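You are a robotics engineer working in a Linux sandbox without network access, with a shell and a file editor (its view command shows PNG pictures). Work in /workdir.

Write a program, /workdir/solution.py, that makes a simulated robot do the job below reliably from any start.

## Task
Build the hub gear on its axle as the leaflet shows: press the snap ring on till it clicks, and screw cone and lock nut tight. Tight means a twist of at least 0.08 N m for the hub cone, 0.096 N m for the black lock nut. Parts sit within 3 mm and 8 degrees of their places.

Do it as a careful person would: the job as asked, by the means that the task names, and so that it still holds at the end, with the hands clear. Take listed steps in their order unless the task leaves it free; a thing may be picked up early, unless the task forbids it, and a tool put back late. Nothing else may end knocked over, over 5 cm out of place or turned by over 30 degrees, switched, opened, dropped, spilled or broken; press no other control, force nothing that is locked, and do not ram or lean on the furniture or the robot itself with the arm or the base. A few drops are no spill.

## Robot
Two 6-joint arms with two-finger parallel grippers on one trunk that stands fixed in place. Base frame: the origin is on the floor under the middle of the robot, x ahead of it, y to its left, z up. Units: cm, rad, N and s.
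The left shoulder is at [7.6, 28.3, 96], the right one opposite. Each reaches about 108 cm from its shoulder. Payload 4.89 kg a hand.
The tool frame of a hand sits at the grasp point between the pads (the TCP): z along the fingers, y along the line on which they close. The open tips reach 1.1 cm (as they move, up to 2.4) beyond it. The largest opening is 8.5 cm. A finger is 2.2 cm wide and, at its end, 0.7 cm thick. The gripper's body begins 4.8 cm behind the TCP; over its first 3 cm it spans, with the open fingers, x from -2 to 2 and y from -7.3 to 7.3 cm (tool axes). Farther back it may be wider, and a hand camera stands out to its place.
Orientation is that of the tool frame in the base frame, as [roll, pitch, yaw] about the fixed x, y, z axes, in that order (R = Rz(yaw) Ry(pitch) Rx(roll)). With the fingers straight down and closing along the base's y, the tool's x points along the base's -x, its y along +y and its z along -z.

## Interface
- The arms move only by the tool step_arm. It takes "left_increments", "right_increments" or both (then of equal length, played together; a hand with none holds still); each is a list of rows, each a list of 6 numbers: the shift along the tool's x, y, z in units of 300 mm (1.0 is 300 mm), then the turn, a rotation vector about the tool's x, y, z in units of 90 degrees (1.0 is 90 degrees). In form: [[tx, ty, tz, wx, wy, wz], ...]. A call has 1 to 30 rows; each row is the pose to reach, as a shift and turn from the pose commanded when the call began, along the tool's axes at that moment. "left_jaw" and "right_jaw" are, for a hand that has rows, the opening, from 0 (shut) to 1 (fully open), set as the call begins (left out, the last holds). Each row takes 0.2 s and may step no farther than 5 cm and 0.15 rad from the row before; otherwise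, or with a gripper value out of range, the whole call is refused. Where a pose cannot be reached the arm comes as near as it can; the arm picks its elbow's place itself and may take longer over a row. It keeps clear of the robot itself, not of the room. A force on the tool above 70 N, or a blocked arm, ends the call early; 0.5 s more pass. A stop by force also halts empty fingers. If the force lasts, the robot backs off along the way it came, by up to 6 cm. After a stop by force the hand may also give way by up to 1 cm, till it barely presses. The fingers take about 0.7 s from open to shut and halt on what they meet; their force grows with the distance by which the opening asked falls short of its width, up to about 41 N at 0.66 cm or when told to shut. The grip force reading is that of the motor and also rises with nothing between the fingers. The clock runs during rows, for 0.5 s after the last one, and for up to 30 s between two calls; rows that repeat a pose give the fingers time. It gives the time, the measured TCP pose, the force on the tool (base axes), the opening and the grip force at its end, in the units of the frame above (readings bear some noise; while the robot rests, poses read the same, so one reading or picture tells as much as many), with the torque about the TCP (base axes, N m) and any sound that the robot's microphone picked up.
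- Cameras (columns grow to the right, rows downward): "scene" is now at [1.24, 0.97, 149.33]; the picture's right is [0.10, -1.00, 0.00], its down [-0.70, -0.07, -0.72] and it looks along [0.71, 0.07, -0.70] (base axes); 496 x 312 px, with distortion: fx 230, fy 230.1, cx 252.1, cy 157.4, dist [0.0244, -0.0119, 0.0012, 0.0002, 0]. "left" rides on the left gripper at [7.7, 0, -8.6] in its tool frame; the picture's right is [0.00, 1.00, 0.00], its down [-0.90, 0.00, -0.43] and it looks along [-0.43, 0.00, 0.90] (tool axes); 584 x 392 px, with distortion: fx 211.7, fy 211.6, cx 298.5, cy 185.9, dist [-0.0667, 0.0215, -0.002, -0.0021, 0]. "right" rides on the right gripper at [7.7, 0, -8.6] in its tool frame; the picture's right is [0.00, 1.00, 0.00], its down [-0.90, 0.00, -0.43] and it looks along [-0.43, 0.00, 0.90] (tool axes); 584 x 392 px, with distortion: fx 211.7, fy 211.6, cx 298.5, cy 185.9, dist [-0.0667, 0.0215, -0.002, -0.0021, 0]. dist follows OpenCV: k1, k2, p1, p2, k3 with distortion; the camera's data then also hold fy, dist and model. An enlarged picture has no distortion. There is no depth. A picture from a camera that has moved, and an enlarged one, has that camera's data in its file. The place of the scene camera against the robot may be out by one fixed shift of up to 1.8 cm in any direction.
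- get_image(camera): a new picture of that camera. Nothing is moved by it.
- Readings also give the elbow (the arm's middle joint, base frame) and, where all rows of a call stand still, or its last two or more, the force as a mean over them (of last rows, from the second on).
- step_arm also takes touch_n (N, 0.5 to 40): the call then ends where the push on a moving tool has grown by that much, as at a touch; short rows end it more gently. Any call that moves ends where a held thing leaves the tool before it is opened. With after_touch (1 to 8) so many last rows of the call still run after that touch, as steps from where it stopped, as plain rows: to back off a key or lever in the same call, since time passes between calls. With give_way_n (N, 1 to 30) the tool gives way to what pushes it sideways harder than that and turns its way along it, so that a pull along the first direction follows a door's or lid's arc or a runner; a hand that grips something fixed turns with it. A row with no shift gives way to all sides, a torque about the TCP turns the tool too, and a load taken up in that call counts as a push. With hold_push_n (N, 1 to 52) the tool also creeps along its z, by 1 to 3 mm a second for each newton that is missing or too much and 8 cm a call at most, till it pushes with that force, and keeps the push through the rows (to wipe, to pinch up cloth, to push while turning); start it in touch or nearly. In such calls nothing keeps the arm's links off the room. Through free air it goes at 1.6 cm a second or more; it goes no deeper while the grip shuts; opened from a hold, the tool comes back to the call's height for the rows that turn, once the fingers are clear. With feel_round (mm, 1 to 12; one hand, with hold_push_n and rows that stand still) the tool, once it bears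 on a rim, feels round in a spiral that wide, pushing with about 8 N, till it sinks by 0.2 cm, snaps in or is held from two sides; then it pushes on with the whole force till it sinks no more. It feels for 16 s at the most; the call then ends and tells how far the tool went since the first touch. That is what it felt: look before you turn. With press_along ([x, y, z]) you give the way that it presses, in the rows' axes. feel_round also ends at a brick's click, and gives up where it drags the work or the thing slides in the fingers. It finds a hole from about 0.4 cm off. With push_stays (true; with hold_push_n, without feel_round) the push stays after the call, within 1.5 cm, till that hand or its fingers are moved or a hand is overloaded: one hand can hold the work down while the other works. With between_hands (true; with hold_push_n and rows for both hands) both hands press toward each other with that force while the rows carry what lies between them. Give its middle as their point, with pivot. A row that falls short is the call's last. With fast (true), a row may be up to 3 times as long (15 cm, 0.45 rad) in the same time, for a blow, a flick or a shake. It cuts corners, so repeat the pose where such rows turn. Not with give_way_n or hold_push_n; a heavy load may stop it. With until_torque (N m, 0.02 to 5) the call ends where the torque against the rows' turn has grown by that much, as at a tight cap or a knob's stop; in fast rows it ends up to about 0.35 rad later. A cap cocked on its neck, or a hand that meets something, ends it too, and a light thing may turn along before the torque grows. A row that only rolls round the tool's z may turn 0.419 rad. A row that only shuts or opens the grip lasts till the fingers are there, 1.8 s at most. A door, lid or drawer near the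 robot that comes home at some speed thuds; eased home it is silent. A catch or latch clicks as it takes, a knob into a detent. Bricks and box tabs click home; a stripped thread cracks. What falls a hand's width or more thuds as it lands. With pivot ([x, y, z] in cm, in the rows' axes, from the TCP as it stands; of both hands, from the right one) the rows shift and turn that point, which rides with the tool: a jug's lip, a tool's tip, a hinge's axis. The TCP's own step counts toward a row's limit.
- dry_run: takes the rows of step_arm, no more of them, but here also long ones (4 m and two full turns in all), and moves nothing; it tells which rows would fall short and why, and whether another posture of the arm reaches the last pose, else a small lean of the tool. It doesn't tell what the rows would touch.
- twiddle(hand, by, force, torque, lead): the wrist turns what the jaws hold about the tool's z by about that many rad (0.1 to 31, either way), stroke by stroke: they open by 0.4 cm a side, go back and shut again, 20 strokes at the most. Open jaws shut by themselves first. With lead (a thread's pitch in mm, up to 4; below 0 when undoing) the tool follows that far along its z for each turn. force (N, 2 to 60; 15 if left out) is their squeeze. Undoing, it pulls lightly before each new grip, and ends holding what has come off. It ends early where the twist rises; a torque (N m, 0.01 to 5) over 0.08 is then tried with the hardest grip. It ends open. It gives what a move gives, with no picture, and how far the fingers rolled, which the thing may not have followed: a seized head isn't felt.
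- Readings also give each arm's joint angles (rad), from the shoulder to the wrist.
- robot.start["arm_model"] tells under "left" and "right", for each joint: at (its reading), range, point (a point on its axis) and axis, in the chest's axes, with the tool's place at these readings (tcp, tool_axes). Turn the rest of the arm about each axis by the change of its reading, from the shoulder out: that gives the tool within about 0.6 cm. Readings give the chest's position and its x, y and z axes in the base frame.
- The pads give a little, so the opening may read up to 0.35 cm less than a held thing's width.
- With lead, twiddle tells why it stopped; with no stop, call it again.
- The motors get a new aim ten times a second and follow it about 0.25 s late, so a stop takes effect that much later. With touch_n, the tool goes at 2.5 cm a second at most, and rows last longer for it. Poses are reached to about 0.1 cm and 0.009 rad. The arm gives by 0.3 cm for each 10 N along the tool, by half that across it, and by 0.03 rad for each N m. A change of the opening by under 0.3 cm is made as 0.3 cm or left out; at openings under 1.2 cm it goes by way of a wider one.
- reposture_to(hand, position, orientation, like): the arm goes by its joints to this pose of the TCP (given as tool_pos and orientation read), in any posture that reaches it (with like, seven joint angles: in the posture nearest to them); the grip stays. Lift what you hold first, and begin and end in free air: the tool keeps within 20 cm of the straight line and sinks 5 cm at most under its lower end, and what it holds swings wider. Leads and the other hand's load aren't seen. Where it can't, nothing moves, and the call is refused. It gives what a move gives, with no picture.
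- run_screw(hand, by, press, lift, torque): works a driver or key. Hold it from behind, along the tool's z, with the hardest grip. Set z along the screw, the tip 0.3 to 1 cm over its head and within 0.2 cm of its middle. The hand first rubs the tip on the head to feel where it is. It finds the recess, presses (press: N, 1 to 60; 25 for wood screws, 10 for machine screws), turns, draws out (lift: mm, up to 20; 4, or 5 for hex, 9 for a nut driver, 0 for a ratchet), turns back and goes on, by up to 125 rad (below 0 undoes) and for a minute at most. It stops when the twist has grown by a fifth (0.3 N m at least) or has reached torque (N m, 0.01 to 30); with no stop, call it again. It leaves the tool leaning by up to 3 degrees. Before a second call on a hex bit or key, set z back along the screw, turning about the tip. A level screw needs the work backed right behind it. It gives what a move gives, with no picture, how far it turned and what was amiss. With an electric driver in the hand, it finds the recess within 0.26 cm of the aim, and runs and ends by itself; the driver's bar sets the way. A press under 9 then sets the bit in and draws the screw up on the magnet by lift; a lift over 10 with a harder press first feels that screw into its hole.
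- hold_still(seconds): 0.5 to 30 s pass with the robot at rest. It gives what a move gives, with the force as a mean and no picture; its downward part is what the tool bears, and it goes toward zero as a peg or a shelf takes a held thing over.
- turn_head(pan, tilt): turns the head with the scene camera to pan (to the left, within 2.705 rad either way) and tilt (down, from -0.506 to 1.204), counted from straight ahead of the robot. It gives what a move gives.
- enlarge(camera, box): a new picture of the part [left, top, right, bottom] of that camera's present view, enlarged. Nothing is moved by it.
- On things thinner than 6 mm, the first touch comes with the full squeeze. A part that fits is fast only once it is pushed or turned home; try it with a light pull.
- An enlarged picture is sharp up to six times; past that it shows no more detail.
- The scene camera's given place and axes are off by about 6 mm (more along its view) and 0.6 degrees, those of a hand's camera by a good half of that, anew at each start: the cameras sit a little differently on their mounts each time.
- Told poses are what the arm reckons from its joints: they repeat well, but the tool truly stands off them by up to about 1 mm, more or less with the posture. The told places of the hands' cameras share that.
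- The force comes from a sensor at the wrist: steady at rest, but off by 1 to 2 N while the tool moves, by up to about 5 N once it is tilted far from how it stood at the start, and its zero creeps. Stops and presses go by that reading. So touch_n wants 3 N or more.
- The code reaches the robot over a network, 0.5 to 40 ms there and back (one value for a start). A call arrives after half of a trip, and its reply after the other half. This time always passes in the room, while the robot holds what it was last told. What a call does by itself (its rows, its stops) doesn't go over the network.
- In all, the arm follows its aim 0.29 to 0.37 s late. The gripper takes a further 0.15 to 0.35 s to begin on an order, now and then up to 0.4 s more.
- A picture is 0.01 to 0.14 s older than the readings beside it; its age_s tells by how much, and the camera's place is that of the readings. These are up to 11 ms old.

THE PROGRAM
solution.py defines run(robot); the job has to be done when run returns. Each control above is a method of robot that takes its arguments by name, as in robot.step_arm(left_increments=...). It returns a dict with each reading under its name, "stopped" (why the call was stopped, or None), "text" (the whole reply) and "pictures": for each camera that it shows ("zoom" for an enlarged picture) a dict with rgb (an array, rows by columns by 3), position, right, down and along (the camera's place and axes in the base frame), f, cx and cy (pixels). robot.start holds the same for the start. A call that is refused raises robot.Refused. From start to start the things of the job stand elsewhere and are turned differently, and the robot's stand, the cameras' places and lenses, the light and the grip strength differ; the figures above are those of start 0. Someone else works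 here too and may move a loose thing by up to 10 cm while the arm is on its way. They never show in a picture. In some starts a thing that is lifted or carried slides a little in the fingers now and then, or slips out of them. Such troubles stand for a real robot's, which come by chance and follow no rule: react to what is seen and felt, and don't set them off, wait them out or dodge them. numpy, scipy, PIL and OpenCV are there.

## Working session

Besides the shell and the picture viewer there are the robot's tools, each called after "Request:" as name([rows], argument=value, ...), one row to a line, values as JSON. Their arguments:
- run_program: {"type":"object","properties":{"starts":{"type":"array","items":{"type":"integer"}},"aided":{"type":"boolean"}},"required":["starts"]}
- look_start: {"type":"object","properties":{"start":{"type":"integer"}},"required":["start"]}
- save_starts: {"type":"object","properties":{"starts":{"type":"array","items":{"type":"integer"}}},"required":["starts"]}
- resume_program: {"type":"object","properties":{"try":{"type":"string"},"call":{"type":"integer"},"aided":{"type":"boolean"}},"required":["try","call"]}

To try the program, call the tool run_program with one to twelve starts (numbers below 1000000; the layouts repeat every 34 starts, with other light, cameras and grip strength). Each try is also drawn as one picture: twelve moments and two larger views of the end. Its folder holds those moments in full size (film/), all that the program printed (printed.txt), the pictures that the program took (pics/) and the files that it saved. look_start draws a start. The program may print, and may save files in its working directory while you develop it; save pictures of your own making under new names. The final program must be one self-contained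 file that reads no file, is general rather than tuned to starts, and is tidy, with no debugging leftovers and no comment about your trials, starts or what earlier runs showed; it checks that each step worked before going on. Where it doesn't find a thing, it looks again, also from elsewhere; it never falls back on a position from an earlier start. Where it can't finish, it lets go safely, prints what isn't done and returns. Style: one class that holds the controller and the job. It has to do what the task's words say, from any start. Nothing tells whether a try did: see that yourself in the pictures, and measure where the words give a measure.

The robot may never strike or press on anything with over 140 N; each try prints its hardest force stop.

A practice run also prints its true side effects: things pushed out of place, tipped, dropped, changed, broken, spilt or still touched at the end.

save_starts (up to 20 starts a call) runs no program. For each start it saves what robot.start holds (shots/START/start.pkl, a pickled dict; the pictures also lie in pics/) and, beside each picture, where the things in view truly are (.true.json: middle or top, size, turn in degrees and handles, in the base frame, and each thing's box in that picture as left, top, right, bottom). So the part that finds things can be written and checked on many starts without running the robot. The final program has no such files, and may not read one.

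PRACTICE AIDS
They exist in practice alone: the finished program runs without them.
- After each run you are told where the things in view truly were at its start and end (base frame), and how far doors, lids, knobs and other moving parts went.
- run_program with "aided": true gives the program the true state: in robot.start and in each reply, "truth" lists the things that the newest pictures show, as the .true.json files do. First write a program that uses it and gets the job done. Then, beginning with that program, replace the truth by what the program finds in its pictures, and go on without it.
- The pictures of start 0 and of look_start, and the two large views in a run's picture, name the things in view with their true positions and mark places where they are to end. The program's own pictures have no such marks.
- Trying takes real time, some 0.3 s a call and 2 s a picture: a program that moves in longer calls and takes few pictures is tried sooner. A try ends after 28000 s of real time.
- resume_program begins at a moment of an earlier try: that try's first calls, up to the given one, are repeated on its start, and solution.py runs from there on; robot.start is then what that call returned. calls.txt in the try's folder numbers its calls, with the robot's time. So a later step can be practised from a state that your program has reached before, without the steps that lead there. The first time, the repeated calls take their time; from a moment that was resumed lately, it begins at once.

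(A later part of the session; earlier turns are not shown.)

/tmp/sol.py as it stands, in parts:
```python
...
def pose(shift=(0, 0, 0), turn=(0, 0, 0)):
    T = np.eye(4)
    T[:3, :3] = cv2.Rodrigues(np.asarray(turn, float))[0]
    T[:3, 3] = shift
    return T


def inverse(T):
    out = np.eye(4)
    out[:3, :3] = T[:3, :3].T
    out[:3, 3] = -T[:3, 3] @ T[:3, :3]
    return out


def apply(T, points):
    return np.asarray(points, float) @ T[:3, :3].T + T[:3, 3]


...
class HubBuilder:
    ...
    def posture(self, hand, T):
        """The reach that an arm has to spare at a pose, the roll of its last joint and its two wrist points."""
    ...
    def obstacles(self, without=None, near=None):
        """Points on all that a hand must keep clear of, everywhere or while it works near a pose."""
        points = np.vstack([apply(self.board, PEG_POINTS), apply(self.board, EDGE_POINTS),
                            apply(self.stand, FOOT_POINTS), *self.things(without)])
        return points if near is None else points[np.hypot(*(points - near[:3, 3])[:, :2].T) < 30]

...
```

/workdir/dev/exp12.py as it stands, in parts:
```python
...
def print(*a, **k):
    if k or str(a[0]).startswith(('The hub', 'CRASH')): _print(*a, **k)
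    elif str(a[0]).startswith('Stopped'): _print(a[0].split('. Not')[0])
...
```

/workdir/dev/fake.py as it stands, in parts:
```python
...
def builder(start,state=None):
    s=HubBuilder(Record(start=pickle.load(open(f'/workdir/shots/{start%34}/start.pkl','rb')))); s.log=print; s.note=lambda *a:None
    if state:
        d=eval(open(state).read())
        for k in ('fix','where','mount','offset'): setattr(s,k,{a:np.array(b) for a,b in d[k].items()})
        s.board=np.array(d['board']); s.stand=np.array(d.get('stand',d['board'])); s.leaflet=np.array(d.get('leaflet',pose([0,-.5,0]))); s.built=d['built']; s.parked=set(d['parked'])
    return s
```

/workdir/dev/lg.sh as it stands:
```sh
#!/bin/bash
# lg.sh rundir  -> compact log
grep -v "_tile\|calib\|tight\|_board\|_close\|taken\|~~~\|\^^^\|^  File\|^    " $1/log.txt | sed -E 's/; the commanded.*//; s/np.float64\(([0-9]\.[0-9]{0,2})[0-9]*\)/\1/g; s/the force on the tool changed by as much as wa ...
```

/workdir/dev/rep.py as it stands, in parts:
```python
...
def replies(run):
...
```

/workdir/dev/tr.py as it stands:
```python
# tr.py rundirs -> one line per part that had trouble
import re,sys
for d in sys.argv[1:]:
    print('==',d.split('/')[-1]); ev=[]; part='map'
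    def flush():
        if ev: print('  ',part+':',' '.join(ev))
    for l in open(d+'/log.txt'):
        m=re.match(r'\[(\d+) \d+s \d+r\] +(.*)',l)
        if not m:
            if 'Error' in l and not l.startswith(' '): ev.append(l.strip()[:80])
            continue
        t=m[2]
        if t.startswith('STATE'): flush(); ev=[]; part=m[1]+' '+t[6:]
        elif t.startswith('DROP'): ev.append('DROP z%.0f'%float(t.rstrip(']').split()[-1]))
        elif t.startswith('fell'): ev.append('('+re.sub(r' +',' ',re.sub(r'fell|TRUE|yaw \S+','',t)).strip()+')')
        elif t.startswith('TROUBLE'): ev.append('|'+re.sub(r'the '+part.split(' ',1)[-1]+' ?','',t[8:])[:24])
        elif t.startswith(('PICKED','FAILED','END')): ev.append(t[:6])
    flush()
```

Request:
run_program(starts=[68,69,70,72,74,76,78,80,82,84,86,87], aided=true)

```text
start 68: the program ran to its end; ended at 1717 s after 680 calls; force stops 0; side effects: none; picture: runs/025_start68/film.png
truly, at the start (base frame, cm): planet carrier middle [75.9, 4.6, 76.6], turned 98.0 degrees; sun gear middle [89.9, 19.4, 76.1], turned -90.0 degrees; planet gear middle [75.5, 10.4, 76.1], turned -90.0 degrees; planet gear middle [75.5, 15.4, 76.1], turned -90.0 degrees; planet gear middle [75.5, 20.4, 76.1], turned -90.0 degrees; planet gear middle [75.4, 25.4, 76.1], turned -90.0 degrees; carrier plate middle [81.9, 12.4, 76.4], turned -90.0 degrees; gear ring middle [83.7, 31.7, 76.3], turned 12.0 degrees; clutch middle [82.5, 19.7, 76.2], turned -90.0 degrees; clutch spring middle [69.8, 27.9, 74.7], turned 31.0 degrees; spring collar middle [78.1, 30.7, 76.2], turned -90.0 degrees; ball ring middle [89.0, -8.1, 75.9], turned -90.0 degrees; ball cage middle [89.3, -16.9, 76.3], turned -90.0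 degrees; driver middle [95.3, -28.6, 75.7], turned 64.0 degrees; hub sprocket middle [78.8, -9.3, 76.1], turned -90.0 degrees; lock washer middle [74.4, -20.7, 76.2], turned -90.0 degrees
truly, at the end (base frame, cm): planet carrier middle [85.7, 2.3, 80.8], turned 88.0 degrees; sun gear middle [85.7, 2.3, 81.0], turned -115.0 degrees; planet gear middle [84.7, 3.4, 81.0], turned -116.0 degrees; planet gear middle [84.5, 1.2, 81.0], turned -65.0 degrees; planet gear middle [86.8, 1.1, 81.0], turned 43.0 degrees; carrier plate middle [85.7, 2.3, 81.9], turned -92.0 degrees; gear ring middle [85.7, 2.3, 81.6], turned -4.0 degrees; clutch middle [85.7, 2.3, 82.8], turned -91.0 degrees; clutch spring middle [85.8, 2.3, 84.0], turned 37.0 degrees; spring collar middle [85.7, 2.3, 84.9], turned -138.0 degrees; ball ring middle [85.7, 2.3, 83.0], turned -29.0 degrees; ball cage middle [85.7, 2.3, 83.5], turned -70.0 degrees; driver middle [85.7, 2.3, 84.4], turned 165.0 degrees; hub sprocket middle [85.7, 2.3, 84.5], turned -112.0 degrees; lock washer middle [85.7, 2.3, 86.6], turned -88.0 degrees; snap ring middle [85.7, 2.3, 85.2], turned -90.0 degrees
The hub is built.

start 69: the program ran to its end; ended at 1777 s after 701 calls; force stops 0; side effects: none; picture: runs/025_start69/film.png
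truly, at the start (base frame, cm): planet carrier middle [89.3, 3.6, 76.6], turned -100.0 degrees; sun gear middle [91.1, 9.6, 76.1], turned -100.0 degrees; planet gear middle [75.4, 3.2, 76.1], turned -100.0 degrees; planet gear middle [76.2, 8.2, 76.1], turned -100.0 degrees; planet gear middle [77.1, 13.1, 76.1], turned -100.0 degrees; planet gear middle [77.9, 18.0, 76.1], turned -100.0 degrees; carrier plate middle [82.0, 4.1, 76.4], turned -100.0 degrees; gear ring middle [97.8, 18.7, 75.9], turned -162.0 degrees; clutch middle [83.8, 11.2, 76.2], turned -100.0 degrees; clutch spring middle [76.4, -3.2, 75.9], turned -100.0 degrees; spring collar middle [81.5, 22.8, 76.2], turned -100.0 degrees; ball ring middle [85.4, -17.3, 75.9], turned -100.0 degrees; ball cage middle [84.2, -26.0, 76.3], turned -100.0 degrees; driver middle [87.6, -37.4, 75.9], turned -73.0 degrees; hub sprocket middle [75.1, -16.7, 76.1], turned -100.0 degrees; lock washer middle [68.9, -27.1, 76.2], turned -100.0 degrees
truly, at the end (base frame, cm): planet carrier middle [84.0, -6.5, 80.8], turned -102.0 degrees; sun gear middle [84.0, -6.5, 81.0], turned -124.0 degrees; planet gear middle [83.1, -5.2, 81.0], turned 168.0 degrees; planet gear middle [82.6, -7.4, 81.0], turned -103.0 degrees; planet gear middle [84.8, -7.8, 81.0], turned 168.0 degrees; carrier plate middle [84.0, -6.5, 81.9], turned -101.0 degrees; gear ring middle [83.9, -6.4, 81.6], turned 124.0 degrees; clutch middle [84.0, -6.5, 82.8], turned -102.0 degrees; clutch spring middle [84.0, -6.5, 84.0], turned -110.0 degrees; ball ring middle [84.0, -6.5, 83.0], turned -85.0 degrees; ball cage middle [84.0, -6.4, 83.5], turned -79.0 degrees; driver middle [84.1, -6.4, 84.4], turned 71.0 degrees; hub sprocket middle [84.1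, -6.5, 84.5], turned -77.0 degrees; lock washer middle [84.1, -6.5, 86.6], turned -87.0 degrees; snap ring middle [84.1, -6.4, 85.2], turned -101.0 degrees; hub cone middle [84.0, -6.5, 85.8], turned -154.0 degrees
The hub is built.

start 70: the program ran to its end; ended at 1573 s after 683 calls; force stops 0; side effects: none; picture: runs/025_start70/film.png
truly, at the start (base frame, cm): planet carrier middle [84.5, 21.7, 76.6], turned -81.0 degrees; sun gear middle [84.2, 28.0, 76.1], turned -81.0 degrees; planet gear middle [71.4, 16.8, 76.1], turned -81.0 degrees; planet gear middle [70.6, 21.7, 76.1], turned -81.0 degrees; planet gear middle [69.8, 26.7, 76.1], turned -81.0 degrees; planet gear middle [69.0, 31.6, 76.1], turned -81.0 degrees; carrier plate middle [77.4, 19.8, 76.4], turned -81.0 degrees; gear ring middle [85.3, 40.0, 76.3], turned -38.0 degrees; clutch middle [76.8, 27.1, 76.2], turned -81.0 degrees; clutch spring middle [78.7, 31.1, 75.9], turned -143.0 degrees; spring collar middle [70.8, 37.3, 76.2], turned -81.0 degrees; ball ring middle [87.6, 0.7, 75.9], turned -81.0 degrees; ball cage middle [89.3, -8.0, 76.3], turned -81.0 degrees; driver middle [96.3, -14.4, 75.7], turned -107.0 degrees; hub sprocket middle [77.7, -2.1, 76.1], turned -81.0 degrees; lock washer middle [75.2, -14.0, 76.2], turned -81.0 degrees
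truly, at the end (base frame, cm): planet carrier middle [82.8, 10.4, 80.8], turned -84.0 degrees; sun gear middle [82.8, 10.4, 81.0], turned -121.0 degrees; planet gear middle [83.8, 11.6, 81.0], turned -38.0 degrees; planet gear middle [81.5, 11.5, 81.0], turned -105.0 degrees; planet gear middle [81.8, 9.2, 81.0], turned -38.0 degrees; planet gear middle [84.0, 9.5, 81.0], turned -129.0 degrees; carrier plate middle [82.8, 10.5, 81.9], turned -84.0 degrees; gear ring middle [82.8, 10.5, 81.6], turned -110.0 degrees; clutch middle [91.8, 9.9, 75.3], turned -81.0 degrees; clutch spring middle [78.7, 31.1, 75.9], turned -143.0 degrees; spring collar middle [70.8, 37.3, 76.2], turned -81.0 degrees; ball ring middle [87.6, 0.7, 75.9], turned -81.0 degrees; ball cage middle [89.3, -8.0, 76.3], turned -81.0 degrees; driver middle [96.3, -14.4, 75.7], turned -107.0 degrees; hub sprocket middle [77.7, -2.1, 76.1], turned -81.0 degrees; lock washer middle [75.2, -14.0, 76.2], turned -81.0 degrees
Stopped: the clutch could not be fitted

start 72: the program ran to its end; ended at 639 s after 255 calls; force stops 0; side effects: none; picture: runs/025_start72/film.png
truly, at the start (base frame, cm): planet carrier middle [79.9, 50.1, 75.4], turned 77.0 degrees; sun gear middle [75.3, 39.9, 76.1], turned -79.0 degrees; planet gear middle [62.8, 28.4, 76.1], turned -79.0 degrees; planet gear middle [61.9, 33.3, 76.1], turned -79.0 degrees; planet gear middle [60.9, 38.2, 76.1], turned -79.0 degrees; planet gear middle [60.0, 43.1, 76.1], turned -79.0 degrees; carrier plate middle [68.7, 31.5, 76.4], turned -79.0 degrees; gear ring middle [67.8, 53.7, 76.2], turned -70.0 degrees; clutch middle [68.0, 38.8, 76.2], turned -79.0 degrees; clutch spring middle [56.6, 45.7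, 75.9], turned 52.0 degrees; spring collar middle [61.7, 48.8, 76.2], turned -79.0 degrees; ball ring middle [75.8, 32.9, 75.9], turned 177.0 degrees; ball cage middle [81.3, 4.1, 76.3], turned -79.0 degrees; driver middle [86.2, -2.6, 76.3], turned -18.0 degrees; hub sprocket middle [69.6, 9.6, 76.1], turned -79.0 degrees; lock washer middle [67.3, -2.3, 76.2], turned -79.0 degrees
truly, at the end (base frame, cm): planet carrier middle [79.9, 50.1, 75.4], turned 77.0 degrees; sun gear middle [75.3, 39.9, 76.1], turned -79.0 degrees; planet gear middle [62.8, 28.4, 76.1], turned -79.0 degrees; planet gear middle [61.9, 33.3, 76.1], turned -79.0 degrees; planet gear middle [60.9, 38.2, 76.1], turned -79.0 degrees; planet gear middle [60.0, 43.1, 76.1], turned -79.0 degrees; carrier plate middle [68.7, 31.5, 76.4], turned -79.0 degrees; gear ring middle [67.8, 53.7, 76.2], turned -70.0 degrees; clutch middle [68.0, 38.8, 76.2], turned -79.0 degrees; clutch spring middle [56.6, 45.7, 75.9], turned 52.0 degrees; spring collar middle [61.7, 48.8, 76.2], turned -79.0 degrees; ball ring middle [75.8, 32.9, 75.9], turned 177.0 degrees; ball cage middle [81.3, 4.1, 76.3], turned -79.0 degrees; driver middle [86.2, -2.6, 76.3], turned -18.0 degrees; hub sprocket middle [69.6, 9.6, 76.1], turned -79.0 degrees; lock washer middle [67.3, -2.3, 76.2], turned -79.0 degrees
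Stopped: the planet carrier could not be fitted

start 74: the program ran to its end; ended at 1657 s after 674 calls; force stops 0; side effects: none; picture: runs/025_start74/film.png
truly, at the start (base frame, cm): planet carrier middle [93.1, 27.2, 76.6], turned -85.0 degrees; sun gear middle [93.2, 33.5, 76.1], turned -85.0 degrees; planet gear middle [79.7, 23.3, 76.1], turned -85.0 degrees; planet gear middle [79.2, 28.2, 76.1], turned -85.0 degrees; planet gear middle [78.8, 33.2, 76.1], turned -85.0 degrees; planet gear middle [78.3, 38.2, 76.1], turned -85.0 degrees; carrier plate middle [85.9, 25.8, 76.4], turned -85.0 degrees; gear ring middle [91.0, 42.4, 76.3], turned -85.0 degrees; clutch middle [85.8, 33.2, 76.2], turned -85.0 degrees; clutch spring middle [96.6, 43.6, 74.7], turned 95.0 degrees; spring collar middle [80.5, 43.7, 76.2], turned -85.0 degrees; ball ring middle [94.7, 6.1, 75.9], turned -85.0 degrees; ball cage middle [95.8, -2.7, 76.3], turned -85.0 degrees; driver middle [100.2, -12.7, 76.3], turned -135.0 degrees; hub sprocket middle [84.7, 3.9, 76.1], turned -85.0 degrees; lock washer middle [81.3, -7.7, 76.2], turned -85.0 degrees
truly, at the end (base frame, cm): planet carrier middle [90.6, 16.2, 80.8], turned -87.0 degrees; sun gear middle [90.6, 16.1, 81.0], turned -129.0 degrees; planet gear middle [89.4, 17.2, 81.0], turned -132.0 degrees; planet gear middle [89.5, 15.0, 81.0], turned -41.0 degrees; planet gear middle [91.8, 15.1, 81.0], turned -111.0 degrees; planet gear middle [91.7, 17.3, 81.0], turned 138.0 degrees; carrier plate middle [90.6, 16.1, 81.9], turned -87.0 degrees; gear ring middle [90.5, 16.1, 81.6], turned -100.0 degrees; clutch middle [90.6, 16.2, 82.8], turned -86.0 degrees; spring collar middle [90.6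, 16.1, 84.9], turned -99.0 degrees; ball ring middle [90.5, 16.1, 83.0], turned -85.0 degrees; driver middle [90.6, 16.2, 84.4], turned -145.0 degrees; hub sprocket middle [90.6, 16.1, 84.5], turned -62.0 degrees; lock washer middle [90.6, 16.1, 86.6], turned -72.0 degrees; snap ring middle [90.6, 16.2, 85.2], turned -85.0 degrees; hub cone middle [90.6, 16.1, 85.8], turned -86.0 degrees
The hub is built.

start 76: the program ran to its end; ended at 3104 s after 1201 calls; force stops 0; side effects: none; picture: runs/025_start76/film.png
truly, at the start (base frame, cm): planet carrier middle [87.8, -6.0, 76.6], turned -98.0 degrees; sun gear middle [89.3, 0.1, 76.1], turned -98.0 degrees; planet gear middle [73.8, -6.8, 76.1], turned -98.0 degrees; planet gear middle [74.5, -1.8, 76.1], turned -98.0 degrees; planet gear middle [75.2, 3.1, 76.1], turned -98.0 degrees; planet gear middle [75.9, 8.1, 76.1], turned -98.0 degrees; carrier plate middle [80.4, -5.7, 76.4], turned -98.0 degrees; gear ring middle [95.2, 8.8, 76.0], turned -107.0 degrees; clutch middle [82.0, 1.5, 76.2], turned -98.0 degrees; clutch spring middle [87.7, 6.2, 75.9], turned -104.0 degrees; spring collar middle [79.3, 13.0, 76.2], turned -98.0 degrees; ball ring middle [70.5, -15.7, 75.9], turned 76.0 degrees; ball cage middle [83.5, -35.7, 76.3], turned -98.0 degrees; driver middle [89.1, -48.1, 75.2], turned 30.0 degrees; hub sprocket middle [74.2, -26.7, 76.1], turned -98.0 degrees; lock washer middle [68.3, -37.3, 76.2], turned -98.0 degrees
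truly, at the end (base frame, cm): planet carrier middle [82.8, -16.2, 80.8], turned -96.0 degrees; sun gear middle [82.8, -16.2, 81.0], turned -98.0 degrees; planet gear middle [84.0, -15.2, 81.0], turned -94.0 degrees; planet gear middle [81.8, -15.0, 81.0], turned -164.0 degrees; planet gear middle [81.6, -17.2, 81.0], turned -74.0 degrees; planet gear middle [83.8, -17.4, 81.0], turned -125.0 degrees; carrier plate middle [82.8, -16.2, 81.9], turned -96.0 degrees; gear ring middle [82.3, -17.3, 82.5], turned -93.0 degrees; clutch middle [82.8, -16.2, 82.9], turned -109.0 degrees; clutch spring middle [87.7, 6.2, 75.9], turned -104.0 degrees; spring collar middle [79.3, 13.0, 76.2], turned -98.0 degrees; ball ring middle [70.5, -15.7, 75.9], turned 76.0 degrees; ball cage middle [83.5, -35.7, 76.3], turned -98.0 degrees; driver middle [89.1, -48.1, 75.2], turned 30.0 degrees; hub sprocket middle [74.2, -26.7, 76.1], turned -98.0 degrees; lock washer middle [68.3, -37.3, 76.2], turned -98.0 degrees
Stopped: the clutch could not be fitted

start 78: the program ran to its end; ended at 1610 s after 645 calls; force stops 0; side effects: none; picture: runs/025_start78/film.png
truly, at the start (base frame, cm): planet carrier middle [87.8, 20.7, 76.6], turned -85.0 degrees; sun gear middle [87.9, 27.1, 76.1], turned -85.0 degrees; planet gear middle [74.3, 16.9, 76.1], turned -85.0 degrees; planet gear middle [73.9, 21.8, 76.1], turned -85.0 degrees; planet gear middle [73.5, 26.8, 76.1], turned -85.0 degrees; planet gear middle [73.0, 31.8, 76.1], turned -85.0 degrees; carrier plate middle [80.5, 19.4, 76.4], turned -85.0 degrees; gear ring middle [92.5, 37.5, 75.8], turned -157.0 degrees; clutch middle [80.5, 26.7, 76.2], turned -85.0 degrees; clutch spring middle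 [72.2, 41.4, 74.7], turned 103.0 degrees; spring collar middle [75.3, 37.3, 76.2], turned -85.0 degrees; ball ring middle [99.6, -19.5, 74.7], turned -165.0 degrees; ball cage middle [90.4, -9.1, 76.3], turned -85.0 degrees; driver middle [90.8, -17.5, 76.3], turned -85.0 degrees; hub sprocket middle [79.2, -2.5, 76.1], turned -85.0 degrees; lock washer middle [75.8, -14.1, 76.2], turned -85.0 degrees
truly, at the end (base frame, cm): planet carrier middle [85.2, 9.6, 80.8], turned -88.0 degrees; sun gear middle [85.2, 9.7, 81.0], turned -113.0 degrees; planet gear middle [86.3, 10.8, 81.0], turned -43.0 degrees; planet gear middle [84.1, 10.7, 81.0], turned -109.0 degrees; planet gear middle [84.2, 8.5, 81.0], turned -24.0 degrees; planet gear middle [86.4, 8.6, 81.0], turned -133.0 degrees; carrier plate middle [85.2, 9.6, 81.9], turned -88.0 degrees; gear ring middle [85.2, 9.7, 81.6], turned -143.0 degrees; clutch middle [85.2, 9.7, 82.8], turned -87.0 degrees; clutch spring middle [85.2, 9.6, 84.0], turned 178.0 degrees; spring collar middle [85.2, 9.7, 84.9], turned -101.0 degrees; ball ring middle [85.2, 9.7, 83.0], turned -91.0 degrees; ball cage middle [85.3, 9.7, 83.5], turned -142.0 degrees; driver middle [85.2, 9.7, 84.4], turned -163.0 degrees; hub sprocket middle [85.2, 9.7, 84.5], turned -63.0 degrees; lock washer middle [85.3, 9.7, 86.6], turned -71.0 degrees
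The hub is built.

start 80: the program ran to its end; ended at 1592 s after 632 calls; force stops 0; side effects: none; picture: runs/025_start80/film.png
truly, at the start (base frame, cm): planet carrier middle [81.0, -4.0, 76.6], turned -103.0 degrees; sun gear middle [83.1, 2.0, 76.1], turned -103.0 degrees; planet gear middle [67.0, -3.4, 76.1], turned -103.0 degrees; planet gear middle [68.1, 1.4, 76.1], turned -103.0 degrees; planet gear middle [69.3, 6.3, 76.1], turned -103.0 degrees; planet gear middle [70.4, 11.2, 76.1], turned -103.0 degrees; carrier plate middle [73.7, -3.0, 76.4], turned -103.0 degrees; gear ring middle [93.2, 12.6, 75.1], turned -74.0 degrees; clutch middle [75.9, 4.0, 76.2], turned -103.0 degrees; clutch spring middle [73.0, 20.1, 74.7], turned -144.0 degrees; spring collar middle [74.3, 15.7, 76.2], turned -103.0 degrees; ball ring middle [75.8, -24.5, 75.9], turned -103.0 degrees; ball cage middle [74.1, -33.2, 76.3], turned -103.0 degrees; driver middle [76.5, -45.4, 75.9], turned -97.0 degrees; hub sprocket middle [65.6, -23.4, 76.1], turned -103.0 degrees; lock washer middle [58.7, -33.3, 76.2], turned -103.0 degrees
truly, at the end (base frame, cm): planet carrier middle [75.1, -13.7, 80.8], turned -105.0 degrees; planet gear middle [76.5, -12.9, 81.0], turned -104.0 degrees; planet gear middle [74.3, -12.3, 81.0], turned -173.0 degrees; planet gear middle [73.7, -14.4, 81.0], turned -83.0 degrees; planet gear middle [75.9, -15.0, 81.0], turned -16.0 degrees; carrier plate middle [75.1, -13.6, 81.9], turned -106.0 degrees; gear ring middle [75.0, -13.6, 81.6], turned -90.0 degrees; clutch middle [75.0, -13.7, 82.8], turned -106.0 degrees; clutch spring middle [75.1, -13.6, 84.0], turned 44.0 degrees; spring collar middle [75.0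, -13.7, 84.9], turned -118.0 degrees; ball ring middle [75.0, -13.6, 83.0], turned -88.0 degrees; ball cage middle [75.1, -13.6, 83.5], turned -83.0 degrees; driver middle [75.1, -13.6, 84.4], turned -51.0 degrees; hub sprocket middle [75.2, -13.7, 84.5], turned -81.0 degrees; lock washer middle [75.1, -13.7, 86.6], turned -92.0 degrees; snap ring middle [75.1, -13.6, 85.2], turned -103.0 degrees
The hub is built.

start 82: the program ran to its end; ended at 1908 s after 706 calls; force stops 0; side effects: none; picture: runs/025_start82/film.png
truly, at the start (base frame, cm): planet carrier middle [95.1, 24.5, 76.6], turned -84.0 degrees; sun gear middle [95.2, 30.8, 76.1], turned -84.0 degrees; planet gear middle [81.7, 20.5, 76.1], turned -84.0 degrees; planet gear middle [81.2, 25.4, 76.1], turned -84.0 degrees; planet gear middle [80.7, 30.4, 76.1], turned -84.0 degrees; planet gear middle [80.3, 35.4, 76.1], turned -84.0 degrees; carrier plate middle [87.9, 23.1, 76.4], turned -84.0 degrees; gear ring middle [100.3, 45.3, 75.1], turned 171.0 degrees; clutch middle [87.8, 30.4, 76.2], turned -84.0 degrees; clutch spring middle [78.6, 24.0, 75.9], turned 101.0 degrees; spring collar middle [82.4, 40.9, 76.2], turned -84.0 degrees; ball ring middle [81.0, 12.1, 75.9], turned 166.0 degrees; ball cage middle [98.1, -5.4, 76.3], turned -84.0 degrees; driver middle [106.5, -14.5, 75.2], turned 35.0 degrees; hub sprocket middle [86.9, 1.2, 76.1], turned -84.0 degrees; lock washer middle [83.6, -10.5, 76.2], turned -84.0 degrees
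truly, at the end (base frame, cm): planet carrier middle [92.7, 13.4, 80.8], turned -85.0 degrees; sun gear middle [92.7, 13.4, 81.0], turned -115.0 degrees; planet gear middle [93.7, 14.6, 81.0], turned 163.0 degrees; planet gear middle [91.5, 14.4, 81.0], turned -130.0 degrees; planet gear middle [91.7, 12.2, 81.0], turned -62.0 degrees; planet gear middle [93.9, 12.4, 81.0], turned 50.0 degrees; carrier plate middle [92.7, 13.4, 81.9], turned -85.0 degrees; gear ring middle [92.8, 13.4, 81.6], turned 170.0 degrees; clutch middle [92.7, 13.4, 82.8], turned -84.0 degrees; clutch spring middle [92.7, 13.4, 84.0], turned 94.0 degrees; spring collar middle [92.7, 13.4, 84.9], turned -105.0 degrees; ball ring middle [92.8, 13.4, 83.0], turned 165.0 degrees; driver middle [92.8, 13.4, 84.4], turned 49.0 degrees; hub sprocket middle [92.8, 13.4, 84.5], turned 5.0 degrees; lock washer middle [92.7, 13.4, 86.6], turned -70.0 degrees; snap ring middle [92.8, 13.4, 85.2], turned -84.0 degrees
The hub is built.

start 84: the program ran to its end; ended at 1563 s after 654 calls; force stops 0; side effects: none; picture: runs/025_start84/film.png
truly, at the start (base frame, cm): planet carrier middle [68.7, 14.8, 76.6], turned -24.0 degrees; sun gear middle [79.7, 32.2, 76.1], turned -80.0 degrees; planet gear middle [67.0, 20.9, 76.1], turned -80.0 degrees; planet gear middle [66.2, 25.8, 76.1], turned -80.0 degrees; planet gear middle [65.3, 30.7, 76.1], turned -80.0 degrees; planet gear middle [64.5, 35.7, 76.1], turned -80.0 degrees; carrier plate middle [73.0, 23.9, 76.4], turned -80.0 degrees; gear ring middle [79.9, 26.2, 76.3], turned -178.0 degrees; clutch middle [72.3, 31.2, 76.2], turned -80.0 degrees; clutch spring middle [62.3, 22.4, 74.7], turned -75.0 degrees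; spring collar middle [66.2, 41.3, 76.2], turned -80.0 degrees; ball ring middle [83.4, 4.9, 75.9], turned -80.0 degrees; ball cage middle [85.2, -3.7, 76.3], turned -80.0 degrees; driver middle [86.3, -12.0, 76.3], turned -80.0 degrees; hub sprocket middle [73.5, 2.0, 76.1], turned -80.0 degrees; lock washer middle [71.1, -9.9, 76.2], turned -80.0 degrees
truly, at the end (base frame, cm): planet carrier middle [78.5, 14.6, 80.8], turned 8.0 degrees; sun gear middle [78.5, 14.6, 81.0], turned -102.0 degrees; planet gear middle [77.2, 15.6, 81.0], turned -127.0 degrees; planet gear middle [77.5, 13.4, 81.0], turned -14.0 degrees; planet gear middle [79.8, 13.7, 81.0], turned -104.0 degrees; planet gear middle [79.4, 15.9, 81.0], turned 143.0 degrees; carrier plate middle [78.5, 14.6, 81.9], turned -82.0 degrees; gear ring middle [78.5, 14.6, 81.6], turned -179.0 degrees; clutch middle [78.5, 14.6, 82.8], turned -82.0 degrees; clutch spring middle [78.5, 14.6, 84.0], turned -89.0 degrees; spring collar middle [78.5, 14.6, 84.9], turned -95.0 degrees; ball ring middle [78.5, 14.6, 83.0], turned -66.0 degrees; ball cage middle [78.6, 14.6, 83.5], turned -79.0 degrees; driver middle [78.6, 14.6, 84.4], turned -51.0 degrees; hub sprocket middle [78.6, 14.6, 84.5], turned -80.0 degrees; lock washer middle [78.4, 14.6, 86.6], turned -49.0 degrees
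The hub is built.

start 86: the program ran to its end; ended at 1551 s after 640 calls; force stops 0; side effects: none; picture: runs/025_start86/film.png
truly, at the start (base frame, cm): planet carrier middle [64.3, 0.0, 76.6], turned -89.0 degrees; sun gear middle [83.6, 15.2, 76.1], turned -96.0 degrees; planet gear middle [68.3, 7.6, 76.1], turned -96.0 degrees; planet gear middle [68.8, 12.6, 76.1], turned -96.0 degrees; planet gear middle [69.3, 17.6, 76.1], turned -96.0 degrees; planet gear middle [69.8, 22.6, 76.1], turned -96.0 degrees; carrier plate middle [74.9, 9.0, 76.4], turned -96.0 degrees; gear ring middle [83.1, 24.3, 76.3], turned -96.0 degrees; clutch middle [76.2, 16.2, 76.2], turned -96.0 degrees; clutch spring middle [91.9, 25.2, 74.7], turned 171.0 degrees; spring collar middle [73.0, 27.6, 76.2], turned -96.0 degrees; ball ring middle [79.8, -12.1, 75.9], turned -96.0 degrees; ball cage middle [79.3, -20.9, 76.3], turned -96.0 degrees; driver middle [82.4, -30.1, 76.3], turned -16.0 degrees; hub sprocket middle [69.6, -12.3, 76.1], turned -96.0 degrees; lock washer middle [64.1, -23.1, 76.2], turned -96.0 degrees
truly, at the end (base frame, cm): planet carrier middle [77.7, -1.4, 80.8], turned -98.0 degrees; sun gear middle [77.7, -1.4, 81.0], turned -116.0 degrees; planet gear middle [78.9, -0.5, 81.0], turned -51.0 degrees; planet gear middle [76.7, -0.2, 81.0], turned -120.0 degrees; planet gear middle [76.4, -2.4, 81.0], turned -30.0 degrees; planet gear middle [78.6, -2.7, 81.0], turned -143.0 degrees; carrier plate middle [77.7, -1.4, 81.9], turned -96.0 degrees; gear ring middle [77.7, -1.4, 81.6], turned -110.0 degrees; clutch middle [77.7, -1.4, 82.8], turned -95.0 degrees; clutch spring middle [77.7, -1.4, 84.0], turned 147.0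 degrees; spring collar middle [77.7, -1.4, 84.9], turned -110.0 degrees; ball ring middle [77.8, -1.4, 83.0], turned -80.0 degrees; ball cage middle [77.7, -1.4, 83.5], turned -74.0 degrees; driver middle [77.7, -1.4, 84.4], turned 14.0 degrees; hub sprocket middle [77.7, -1.3, 84.5], turned -73.0 degrees; lock washer middle [77.7, -1.4, 86.6], turned -82.0 degrees
The hub is built.

start 87: the program ran to its end; ended at 2148 s after 909 calls; force stops 0; side effects: none; picture: runs/025_start87/film.png
truly, at the start (base frame, cm): planet carrier middle [87.6, 39.4, 75.4], turned 136.0 degrees; sun gear middle [81.0, 26.9, 76.1], turned -85.0 degrees; planet gear middle [67.3, 16.7, 76.1], turned -85.0 degrees; planet gear middle [66.9, 21.7, 76.1], turned -85.0 degrees; planet gear middle [66.5, 26.7, 76.1], turned -85.0 degrees; planet gear middle [66.1, 31.7, 76.1], turned -85.0 degrees; carrier plate middle [73.6, 19.2, 76.4], turned -85.0 degrees; gear ring middle [78.9, 35.7, 76.3], turned -85.0 degrees; clutch middle [73.6, 26.6, 76.2], turned -85.0 degrees; clutch spring middle [67.5, 9.2, 75.9], turned -173.0 degrees; spring collar middle [68.4, 37.2, 76.2], turned -85.0 degrees; ball ring middle [82.2, -0.6, 75.9], turned -85.0 degrees; ball cage middle [83.2, -9.4, 76.3], turned -85.0 degrees; driver middle [90.9, -16.2, 75.2], turned 146.0 degrees; hub sprocket middle [72.1, -2.6, 76.1], turned -85.0 degrees; lock washer middle [68.6, -14.3, 76.2], turned -85.0 degrees
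truly, at the end (base frame, cm): planet carrier middle [78.2, 9.4, 80.8], turned 95.0 degrees; planet gear middle [79.2, 10.7, 81.0], turned -40.0 degrees; planet gear middle [77.0, 10.5, 81.0], turned -107.0 degrees; planet gear middle [77.2, 8.2, 81.0], turned -40.0 degrees; planet gear middle [79.5, 8.4, 81.0], turned -130.0 degrees; carrier plate middle [78.2, 9.5, 81.9], turned -85.0 degrees; gear ring middle [78.3, 9.5, 81.6], turned -105.0 degrees; clutch middle [78.2, 9.5, 82.8], turned -84.0 degrees; clutch spring middle [78.2, 9.4, 84.0], turned -167.0 degrees; spring collar middle [78.2, 9.5, 84.9], turned -104.0 degrees; ball ring middle [78.3, 9.4, 83.0], turned -70.0 degrees; ball cage middle [78.3, 9.5, 83.5], turned -64.0 degrees; driver middle [78.4, 9.5, 84.4], turned 162.0 degrees; hub sprocket middle [70.2, 2.4, 76.0], turned -53.0 degrees; lock washer middle [68.7, -14.3, 76.2], turned -85.0 degrees; snap ring middle [71.3, 2.6, 75.4], turned -54.0 degrees
Stopped: the snap ring could not be fitted
```

```bash
cd /workdir; python3 dev/tr.py runs/025_* 2>&1 | cut -c1-400 | head -60; for d in runs/025_*; do echo -n "$d "; dev/lg.sh $d | grep -E " K |TURNED|XTROUBLE" | cut -c1-100| tr '\n' ';'; echo; done
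```

```text
== 025_start68
   304 ball ring: |slipped out of the finge
   394 hub sprocket: |it slipped out of the fi
   561 lock nut: |could not be taken to th END 19
== 025_start69
   134 planet gear 2: |it slipped out of the fi
   281 clutch spring: |it slipped out of the fi
   577 lock nut: |could not be taken to th END 19
== 025_start70
   208 gear ring: |slipped out of the finge
   248 clutch: |it slipped out of the fi |is not to be found  |is not to be found  |is not to be found  |lies out of reach  |lies out of reach  |lies out of reach  |lies out of reach  |lies out of reach  |lies out of reach  END 8
== 025_start72
   69 planet carrier: |the left hand did not ge |the left hand did not ge |the left hand did not ge |the left hand did not ge |the left hand did not ge |the left hand did not ge |the left hand did not ge |the left hand did not ge |the left hand did not ge |the left hand did not ge END 0
== 025_start74
   254 clutch spring: |could not be taken to th
   562 lock nut: |could not be taken to th END 19
== 025_start76
   69 planet carrier: |it slipped out of the fi
   190 planet gear 4: |it slipped out of the fi
   303 clutch: |does not sit right  |is not to be found  |is not to be found  |is not to be found  |is not to be found  |is not to be found  |is not to be found  |is not to be found  |is not to be found  |is not to be found  END 8
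== 025_start78
   528 lock nut: |could not be taken to th END 19
== 025_start80
   520 lock nut: |could not be taken to th END 19
== 025_start82
   397 snap ring: |did not click  |did not click  |did not click 
   629 lock nut: END 19
== 025_start84
   536 lock nut: |could not be taken to th END 19
== 025_start86
   528 lock nut: |could not be taken to th END 19
== 025_start87
   387 snap ring: |did not click  |did not click  |did not click  |something is in the way  |something is in the way  |something is in the way  |something is in the way  |is not to be found  |is not to be found  |is not to be found  END 15
runs/025_start68 0 K 1;580 TURNED ;
runs/025_start69 0 K 1;596 TURNED ;
runs/025_start70 0 K 1;
runs/025_start72 0 K 0;
runs/025_start74 0 K 1;581 TURNED ;
runs/025_start76 0 K 0;
runs/025_start78 0 K 1;547 TURNED ;
runs/025_start80 0 K 1;539 TURNED ;
runs/025_start82 0 K 0;417 TURNED ;
runs/025_start84 0 K 1;555 TURNED ;
runs/025_start86 0 K 1;547 TURNED ;
runs/025_start87 0 K 0;409 TURNED ;
```

```bash
cd /workdir && dev/lg.sh runs/025_start72 | uniq -f2 | cut -c1-200 | head -50
```

```text
0 K 0
69 stock planet carrier 0.72 (array([10.57, 26.27, -1.15]), 0.0)
69 stock gear ring 0.60 (array([-0.59, 31.72, 0.01]), np.float64(15.96))
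69 stock ball ring 0.74 (array([3.38, 10.20, -0.01 ]), 0.0)
69 stock driver 0.84 (array([7.07, -26.72 , 0.02]), 0.0)
69 stock hub cone 0.88 (array([-11.51, -1.77, -0.05]), 0.0)
69 stock clutch spring 0.80 (array([-13.11, 26.31, 0.05]), 0.0)
69 STATE planet carrier
75 003_find_planet_carrier 0.62 [10.60 26.29 -1.15] 0.0
75 PLAN planet carrier left lean 45 cost 4.5 gap 0.03 drop 0.0 spare 15.5
77 >> step_arm ['the left wrist leant on something, up to 59 N', 'stops so far: 1', 'stopped in row 5 (left hand): the arm was blocked (hand on something outsid
77 TROUBLE the left hand did not get where it was sent 
78 >> step_arm ['the left wrist leant on something, up to 6 N', 'stops so far: 1']
80 >> step_arm ['stops so far: 1']
85 006_find_planet_carrier 0.64 [10.59 26.28 -1.13] 0.0
85 PLAN planet carrier left lean 45 cost 7.5 gap 0.03 drop 0.0 spare 15.5
86 >> step_arm ['stops so far: 1']
87 >> step_arm ['the left wrist leant on something, up to 77 N', 'hardest press of base, trunk or arm so far: 55 N', 'stops so far: 2', 'stopped in row 5 (left 
87 TROUBLE the left hand did not get where it was sent 
88 >> step_arm ['hardest press of base, trunk or arm so far: 55 N', 'stops so far: 2']
94 009_stand 0.66 [-0.00 -0.03 0. ] 0.11
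95 >> step_arm ['hardest press of base, trunk or arm so far: 55 N', 'stops so far: 2']
100 011_find_planet_carrier 0.60 [10.59 26.29 -1.15 ] 0.0
101 >> step_arm ['hardest press of base, trunk or arm so far: 55 N', 'stops so far: 2']
106 014_find_gear_ring 0.73 [-0.57 31.64 -0.02] 24.65
106 PLAN planet carrier left lean 45 cost 10.5 gap 0.04 drop 0.0 spare 15.5
107 >> step_arm ['hardest press of base, trunk or arm so far: 55 N', 'stops so far: 2']
108 >> step_arm ['the left wrist leant on something, up to 61 N', 'hardest press of base, trunk or arm so far: 60 N', 'stops so far: 3', 'stopped in row 6 (left
108 TROUBLE the left hand did not get where it was sent 
109 >> step_arm ['hardest press of base, trunk or arm so far: 60 N', 'stops so far: 3']
114 017_stand 0.66 [-0.00 0.01 0. ] 2.48
115 >> step_arm ['hardest press of base, trunk or arm so far: 60 N', 'stops so far: 3']
120 019_find_planet_carrier 0.57 [10.59 26.28 -1.16] 0.0
121 >> step_arm ['hardest press of base, trunk or arm so far: 60 N', 'stops so far: 3']
126 022_find_gear_ring 0.66 [-0.57 31.62 -0.00] 25.07
126 PLAN planet carrier left lean 45 cost 12.4 gap 0.04 drop 0.0 spare 37.1
127 >> step_arm ['hardest press of base, trunk or arm so far: 60 N', 'stops so far: 3']
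129 >> step_arm ['the left wrist leant on something, up to 46 N', 'hardest press of base, trunk or arm so far: 60 N', 'stops so far: 4', 'stopped in row 6 (left
129 TROUBLE the left hand did not get where it was sent 
130 >> step_arm ['the left wrist leant on something, up to 5 N', 'hardest press of base, trunk or arm so far: 60 N', 'stops so far: 4']
131 >> step_arm ['hardest press of base, trunk or arm so far: 60 N', 'stops so far: 4']
132 >> step_arm ['the left wrist leant on something, up to 8 N', 'hardest press of base, trunk or arm so far: 60 N', 'stops so far: 4']
133 >> step_arm ['hardest press of base, trunk or arm so far: 60 N', 'stops so far: 4']
136 025_stand 0.72 [0.00 0.01 0. ] 0.00
137 >> step_arm ['hardest press of base, trunk or arm so far: 60 N', 'stops so far: 4']
142 027_find_planet_carrier 0.61 [10.59 26.33 -1.13 ] 0.0
143 >> step_arm ['hardest press of base, trunk or arm so far: 60 N', 'stops so far: 4']
148 030_find_gear_ring 0.80 [-0.59 31.64 -0.00] 24.91
148 PLAN planet carrier left lean 45 cost 13.3 gap 0.07 drop 0.0 spare 15.5
149 >> step_arm ['hardest press of base, trunk or arm so far: 60 N', 'stops so far: 4']
```

View /workdir/runs/025_start72/film.png

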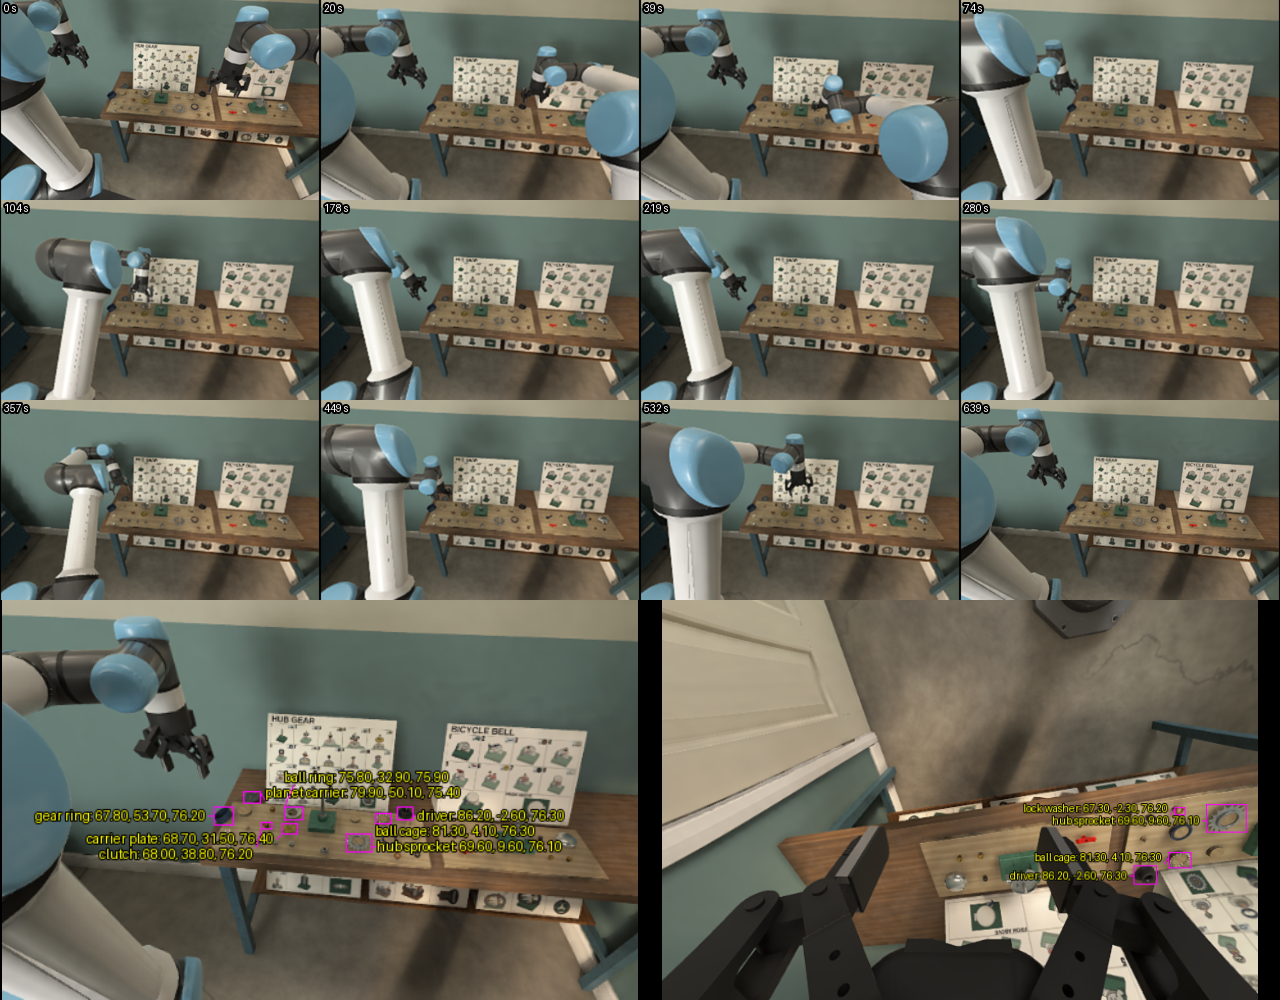

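```bash
cd /workdir && awk '/^## 75 /{f=1} /^## 79 /{f=0} f' runs/025_start72/replies.txt | grep -v "^right\|^chest\|^head" | cut -c1-260; dev/lg.sh runs/024_start4 | grep -m3 "PLAN planet carrier\|find_planet_carrier"; ls runs/025_start72/film | head -20
```

```text
## 75 enlarge {'camera': 'left', 'box': [142, 88, 323, 209]} 
3.13 times; it has an f, cx and cy of its own
## 76 step_arm {'left_jaw': 0.9647058823529411, 'left_increments': (30, [0.0321, -0.1448, 0.0524, -0.1808, 0.4533, 0.5038])} 
clock: 168.1
left_tool_pos: [79.34, 50.76, 80.9]
left_orientation: [2.997, -0.602, -2.126]
left_contact_force: [-1.7, -0.4, 2.2]
left_wrist_torque: [0.0, -0.29, 0.13]
left_gripper_width: 8.24
left_grip_force: 0.0
left_joint angles: [-0.375, 1.103, 0.0, 0.702, 1.223, 1.349, 0.529]
left_elbow: [41.6, 55.21, 115.2]
left joints allow a turn about the tool's z of: [3.491, -2.443]
## 77 step_arm {'left_jaw': 0.9647058823529411, 'left_increments': (6, [-0.0338, -0.03, 0.0121, 0.0129, 0.1079, 0.1056])} 
clock: 169.4
left_tool_pos: [79.89, 50.81, 80.47]
left_orientation: [3.07, -0.712, -2.239]
left_contact_force: [-2.1, 0.1, 2.3]
left_wrist_torque: [-0.03, -0.35, 0.19]
left_gripper_width: 8.24
left_grip_force: 0.0
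left_joint angles: [-0.386, 1.213, 0.0, 0.511, 1.049, 1.307, 0.396]
left_elbow: [43.09, 56.4, 110.88]
left joints allow a turn about the tool's z of: [3.316, -2.618]
the left wrist leant on something, up to 59 N
stops so far: 1
stopped in row 5 (left hand): the arm was blocked (hand on something outside); the commanded pose is now the measured one
## 78 step_arm {'left_jaw': 1.0, 'left_increments': (1, [0.0, 0.0, 0.0, 0.0, 0.0, 0.0])} 
clock: 170.8
left_tool_pos: [79.88, 50.8, 80.35]
left_orientation: [3.07, -0.712, -2.239]
left_contact_force: [-1.7, -0.3, 2.1]
left_mean force: [-1.59, -0.19, 2.21]
left_wrist_torque: [-0.01, -0.3, 0.13]
left_gripper_width: 8.53
left_grip_force: 0.0
left_joint angles: [-0.386, 1.211, 0.0, 0.513, 1.052, 1.307, 0.396]
left_elbow: [43.09, 56.4, 110.88]
left joints allow a turn about the tool's z of: [3.316, -2.618]
the left wrist leant on something, up to 6 N
stops so far: 1
75 003_find_planet_carrier 0.65 [10.66 26.28 -1.14] 0.0
75 004_find_planet_carrier 0.65 [10.66 26.28 -1.14] 0.0
75 005_find_planet_carrier 0.65 [10.66 26.28 -1.14] 0.0
00_0s.png
01_20s.png
02_39s.png
03_74s.png
04_104s.png
05_178s.png
06_219s.png
07_280s.png
08_357s.png
09_449s.png
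10_532s.png
11_639s.png
```

```bash
cd /workdir && cat dev/fake.py | head -70; cat > dev/t.py <<'E'
import re,sys
from fake import *
s=builder(4,'/workdir/runs/025_start72/state_69.txt')
print(s.leaflet[:3,3], vars(s.arm['left']))
txt=open('/workdir/runs/025_start72/replies.txt').read().split('## ')
for t in txt:
    if 'arm was blocked' in t:
        h='left'
        p=eval(re.search(h+r'_tool_pos: (.*)',t)[1]); o=eval(re.search(h+r'_orientation: (.*)',t)[1])
        T=pose(p,Rotation.from_euler('xyz',o).as_rotvec())
        P=s.posture(h,T); B=inverse(s.board)
        pts=s.obstacles()
        d=np.linalg.norm(pts[:,None]-P.wrists,axis=2)
        print(t[:4],'tcp',apply(B,T[:3,3]).round(1),'outer,inner',apply(B,P.wrists).round(1).tolist(),'d',d.min(0).round(1),apply(B,pts[d.argmin(0)]).round(1).tolist(),'elbow',apply(B,eval(re.search(h+r'_elbow: (.*)',t)[1])).round(0), re.findall(r'the left.*',t))
E
cd dev && python3 t.py; cd ..; grep -l "leant on" runs/0*/log.txt | tr '\n' ' '
```

```text
# offline HubBuilder with a fake robot
exec(open('/workdir/dev/rep.py').read())
exec(''.join(open(f).read() for f in sorted(glob.glob('/workdir/src/[f-y]_*.py'))))
def builder(start,state=None):
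    s=HubBuilder(Record(start=pickle.load(open(f'/workdir/shots/{start%34}/start.pkl','rb')))); s.log=print; s.note=lambda *a:None
    if state:
        d=eval(open(state).read())
        for k in ('fix','where','mount','offset'): setattr(s,k,{a:np.array(b) for a,b in d[k].items()})
        s.board=np.array(d['board']); s.stand=np.array(d.get('stand',d['board'])); s.leaflet=np.array(d.get('leaflet',pose([0,-.5,0]))); s.built=d['built']; s.parked=set(d['parked'])
    return s
[0.    1.378 0.   ] {'base': array([ 6.01, 41.99, 95.99]), 'span': np.float64(81.6990805113157), 'wrist': np.float64(9.999432), 'side': np.float64(-13.40459), 'tool': np.float64(24.199402999999997), 'roll': 3.05433}
77 s tcp [10.9 26.9  5.3] outer,inner [[23.9, 35.9, 23.6], [16.2, 34.4, 29.9]] d [13.7 14.7] [[23.8, 22.3, 23.6], [23.4, 22.3, 25.5]] elbow [-24.  39.  36.] ['the left wrist leant on something, up to 59 N']
87 s tcp [ 9.7 26.7  5.4] outer,inner [[22.8, 36.0, 23.5], [15.2, 34.4, 29.8]] d [13.7 15.3] [[22.3, 22.3, 23.5], [23.4, 22.3, 25.5]] elbow [-25.  39.  38.] ['the left wrist leant on something, up to 77 N']
108  tcp [ 9.3 26.9  5.4] outer,inner [[22.7, 36.6, 23.2], [15.2, 35.0, 29.6]] d [14.3 15.7] [[22.3, 22.3, 23.5], [23.4, 22.3, 25.5]] elbow [-25.  40.  37.] ['the left wrist leant on something, up to 61 N']
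129  tcp [10.5 27.2  5.3] outer,inner [[23.9, 36.6, 23.2], [16.4, 35.0, 29.6]] d [14.3 15.1] [[23.8, 22.3, 23.6], [23.4, 22.3, 25.5]] elbow [-24.  40.  35.] ['the left wrist leant on something, up to 46 N']
150  tcp [ 8.8 26.8  6.1] outer,inner [[22.6, 36.9, 23.2], [15.4, 35.4, 29.9]] d [14.6 15.9] [[22.3, 22.3, 23.5], [23.4, 22.3, 25.5]] elbow [-25.  40.  37.] ['the left wrist leant on something, up to 130 N']
171  tcp [ 9.5 27.   5.3] outer,inner [[22.8, 36.6, 23.0], [15.4, 35.1, 29.5]] d [14.4 15.6] [[22.3, 22.3, 23.5], [22.8, 22.3, 24.5]] elbow [-25.  40.  37.] ['the left wrist leant on something, up to 76 N']
192  tcp [ 8.8 26.8  6.2] outer,inner [[22.7, 36.9, 23.2], [15.5, 35.4, 30.0]] d [14.6 15.9] [[22.3, 22.3, 23.5], [23.4, 22.3, 25.5]] elbow [-25.  40.  37.] ['the left wrist leant on something, up to 80 N']
213  tcp [ 9.4 26.9  5.3] outer,inner [[22.8, 36.7, 22.9], [15.4, 35.1, 29.4]] d [14.4 15.6] [[22.3, 22.3, 23.5], [22.8, 22.3, 24.5]] elbow [-25.  39.  37.] ['the left wrist leant on something, up to 81 N']
233  tcp [ 8.8 27.   5.3] outer,inner [[22.6, 37.0, 22.4], [15.4, 35.5, 29.2]] d [14.7 15.8] [[22.4, 22.3, 22.1], [22.8, 22.3, 24.5]] elbow [-25.  40.  37.] ['the left wrist leant on something, up to 32 N']
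253  tcp [10.6 27.3  5.2] outer,inner [[23.9, 36.6, 23.1], [16.4, 35.1, 29.5]] d [14.4 15.1] [[23.8, 22.3, 23.6], [23.4, 22.3, 25.5]] elbow [-24.  40.  35.] ['the left wrist leant on something, up to 18 N']
runs/025_start72/log.txt 
```

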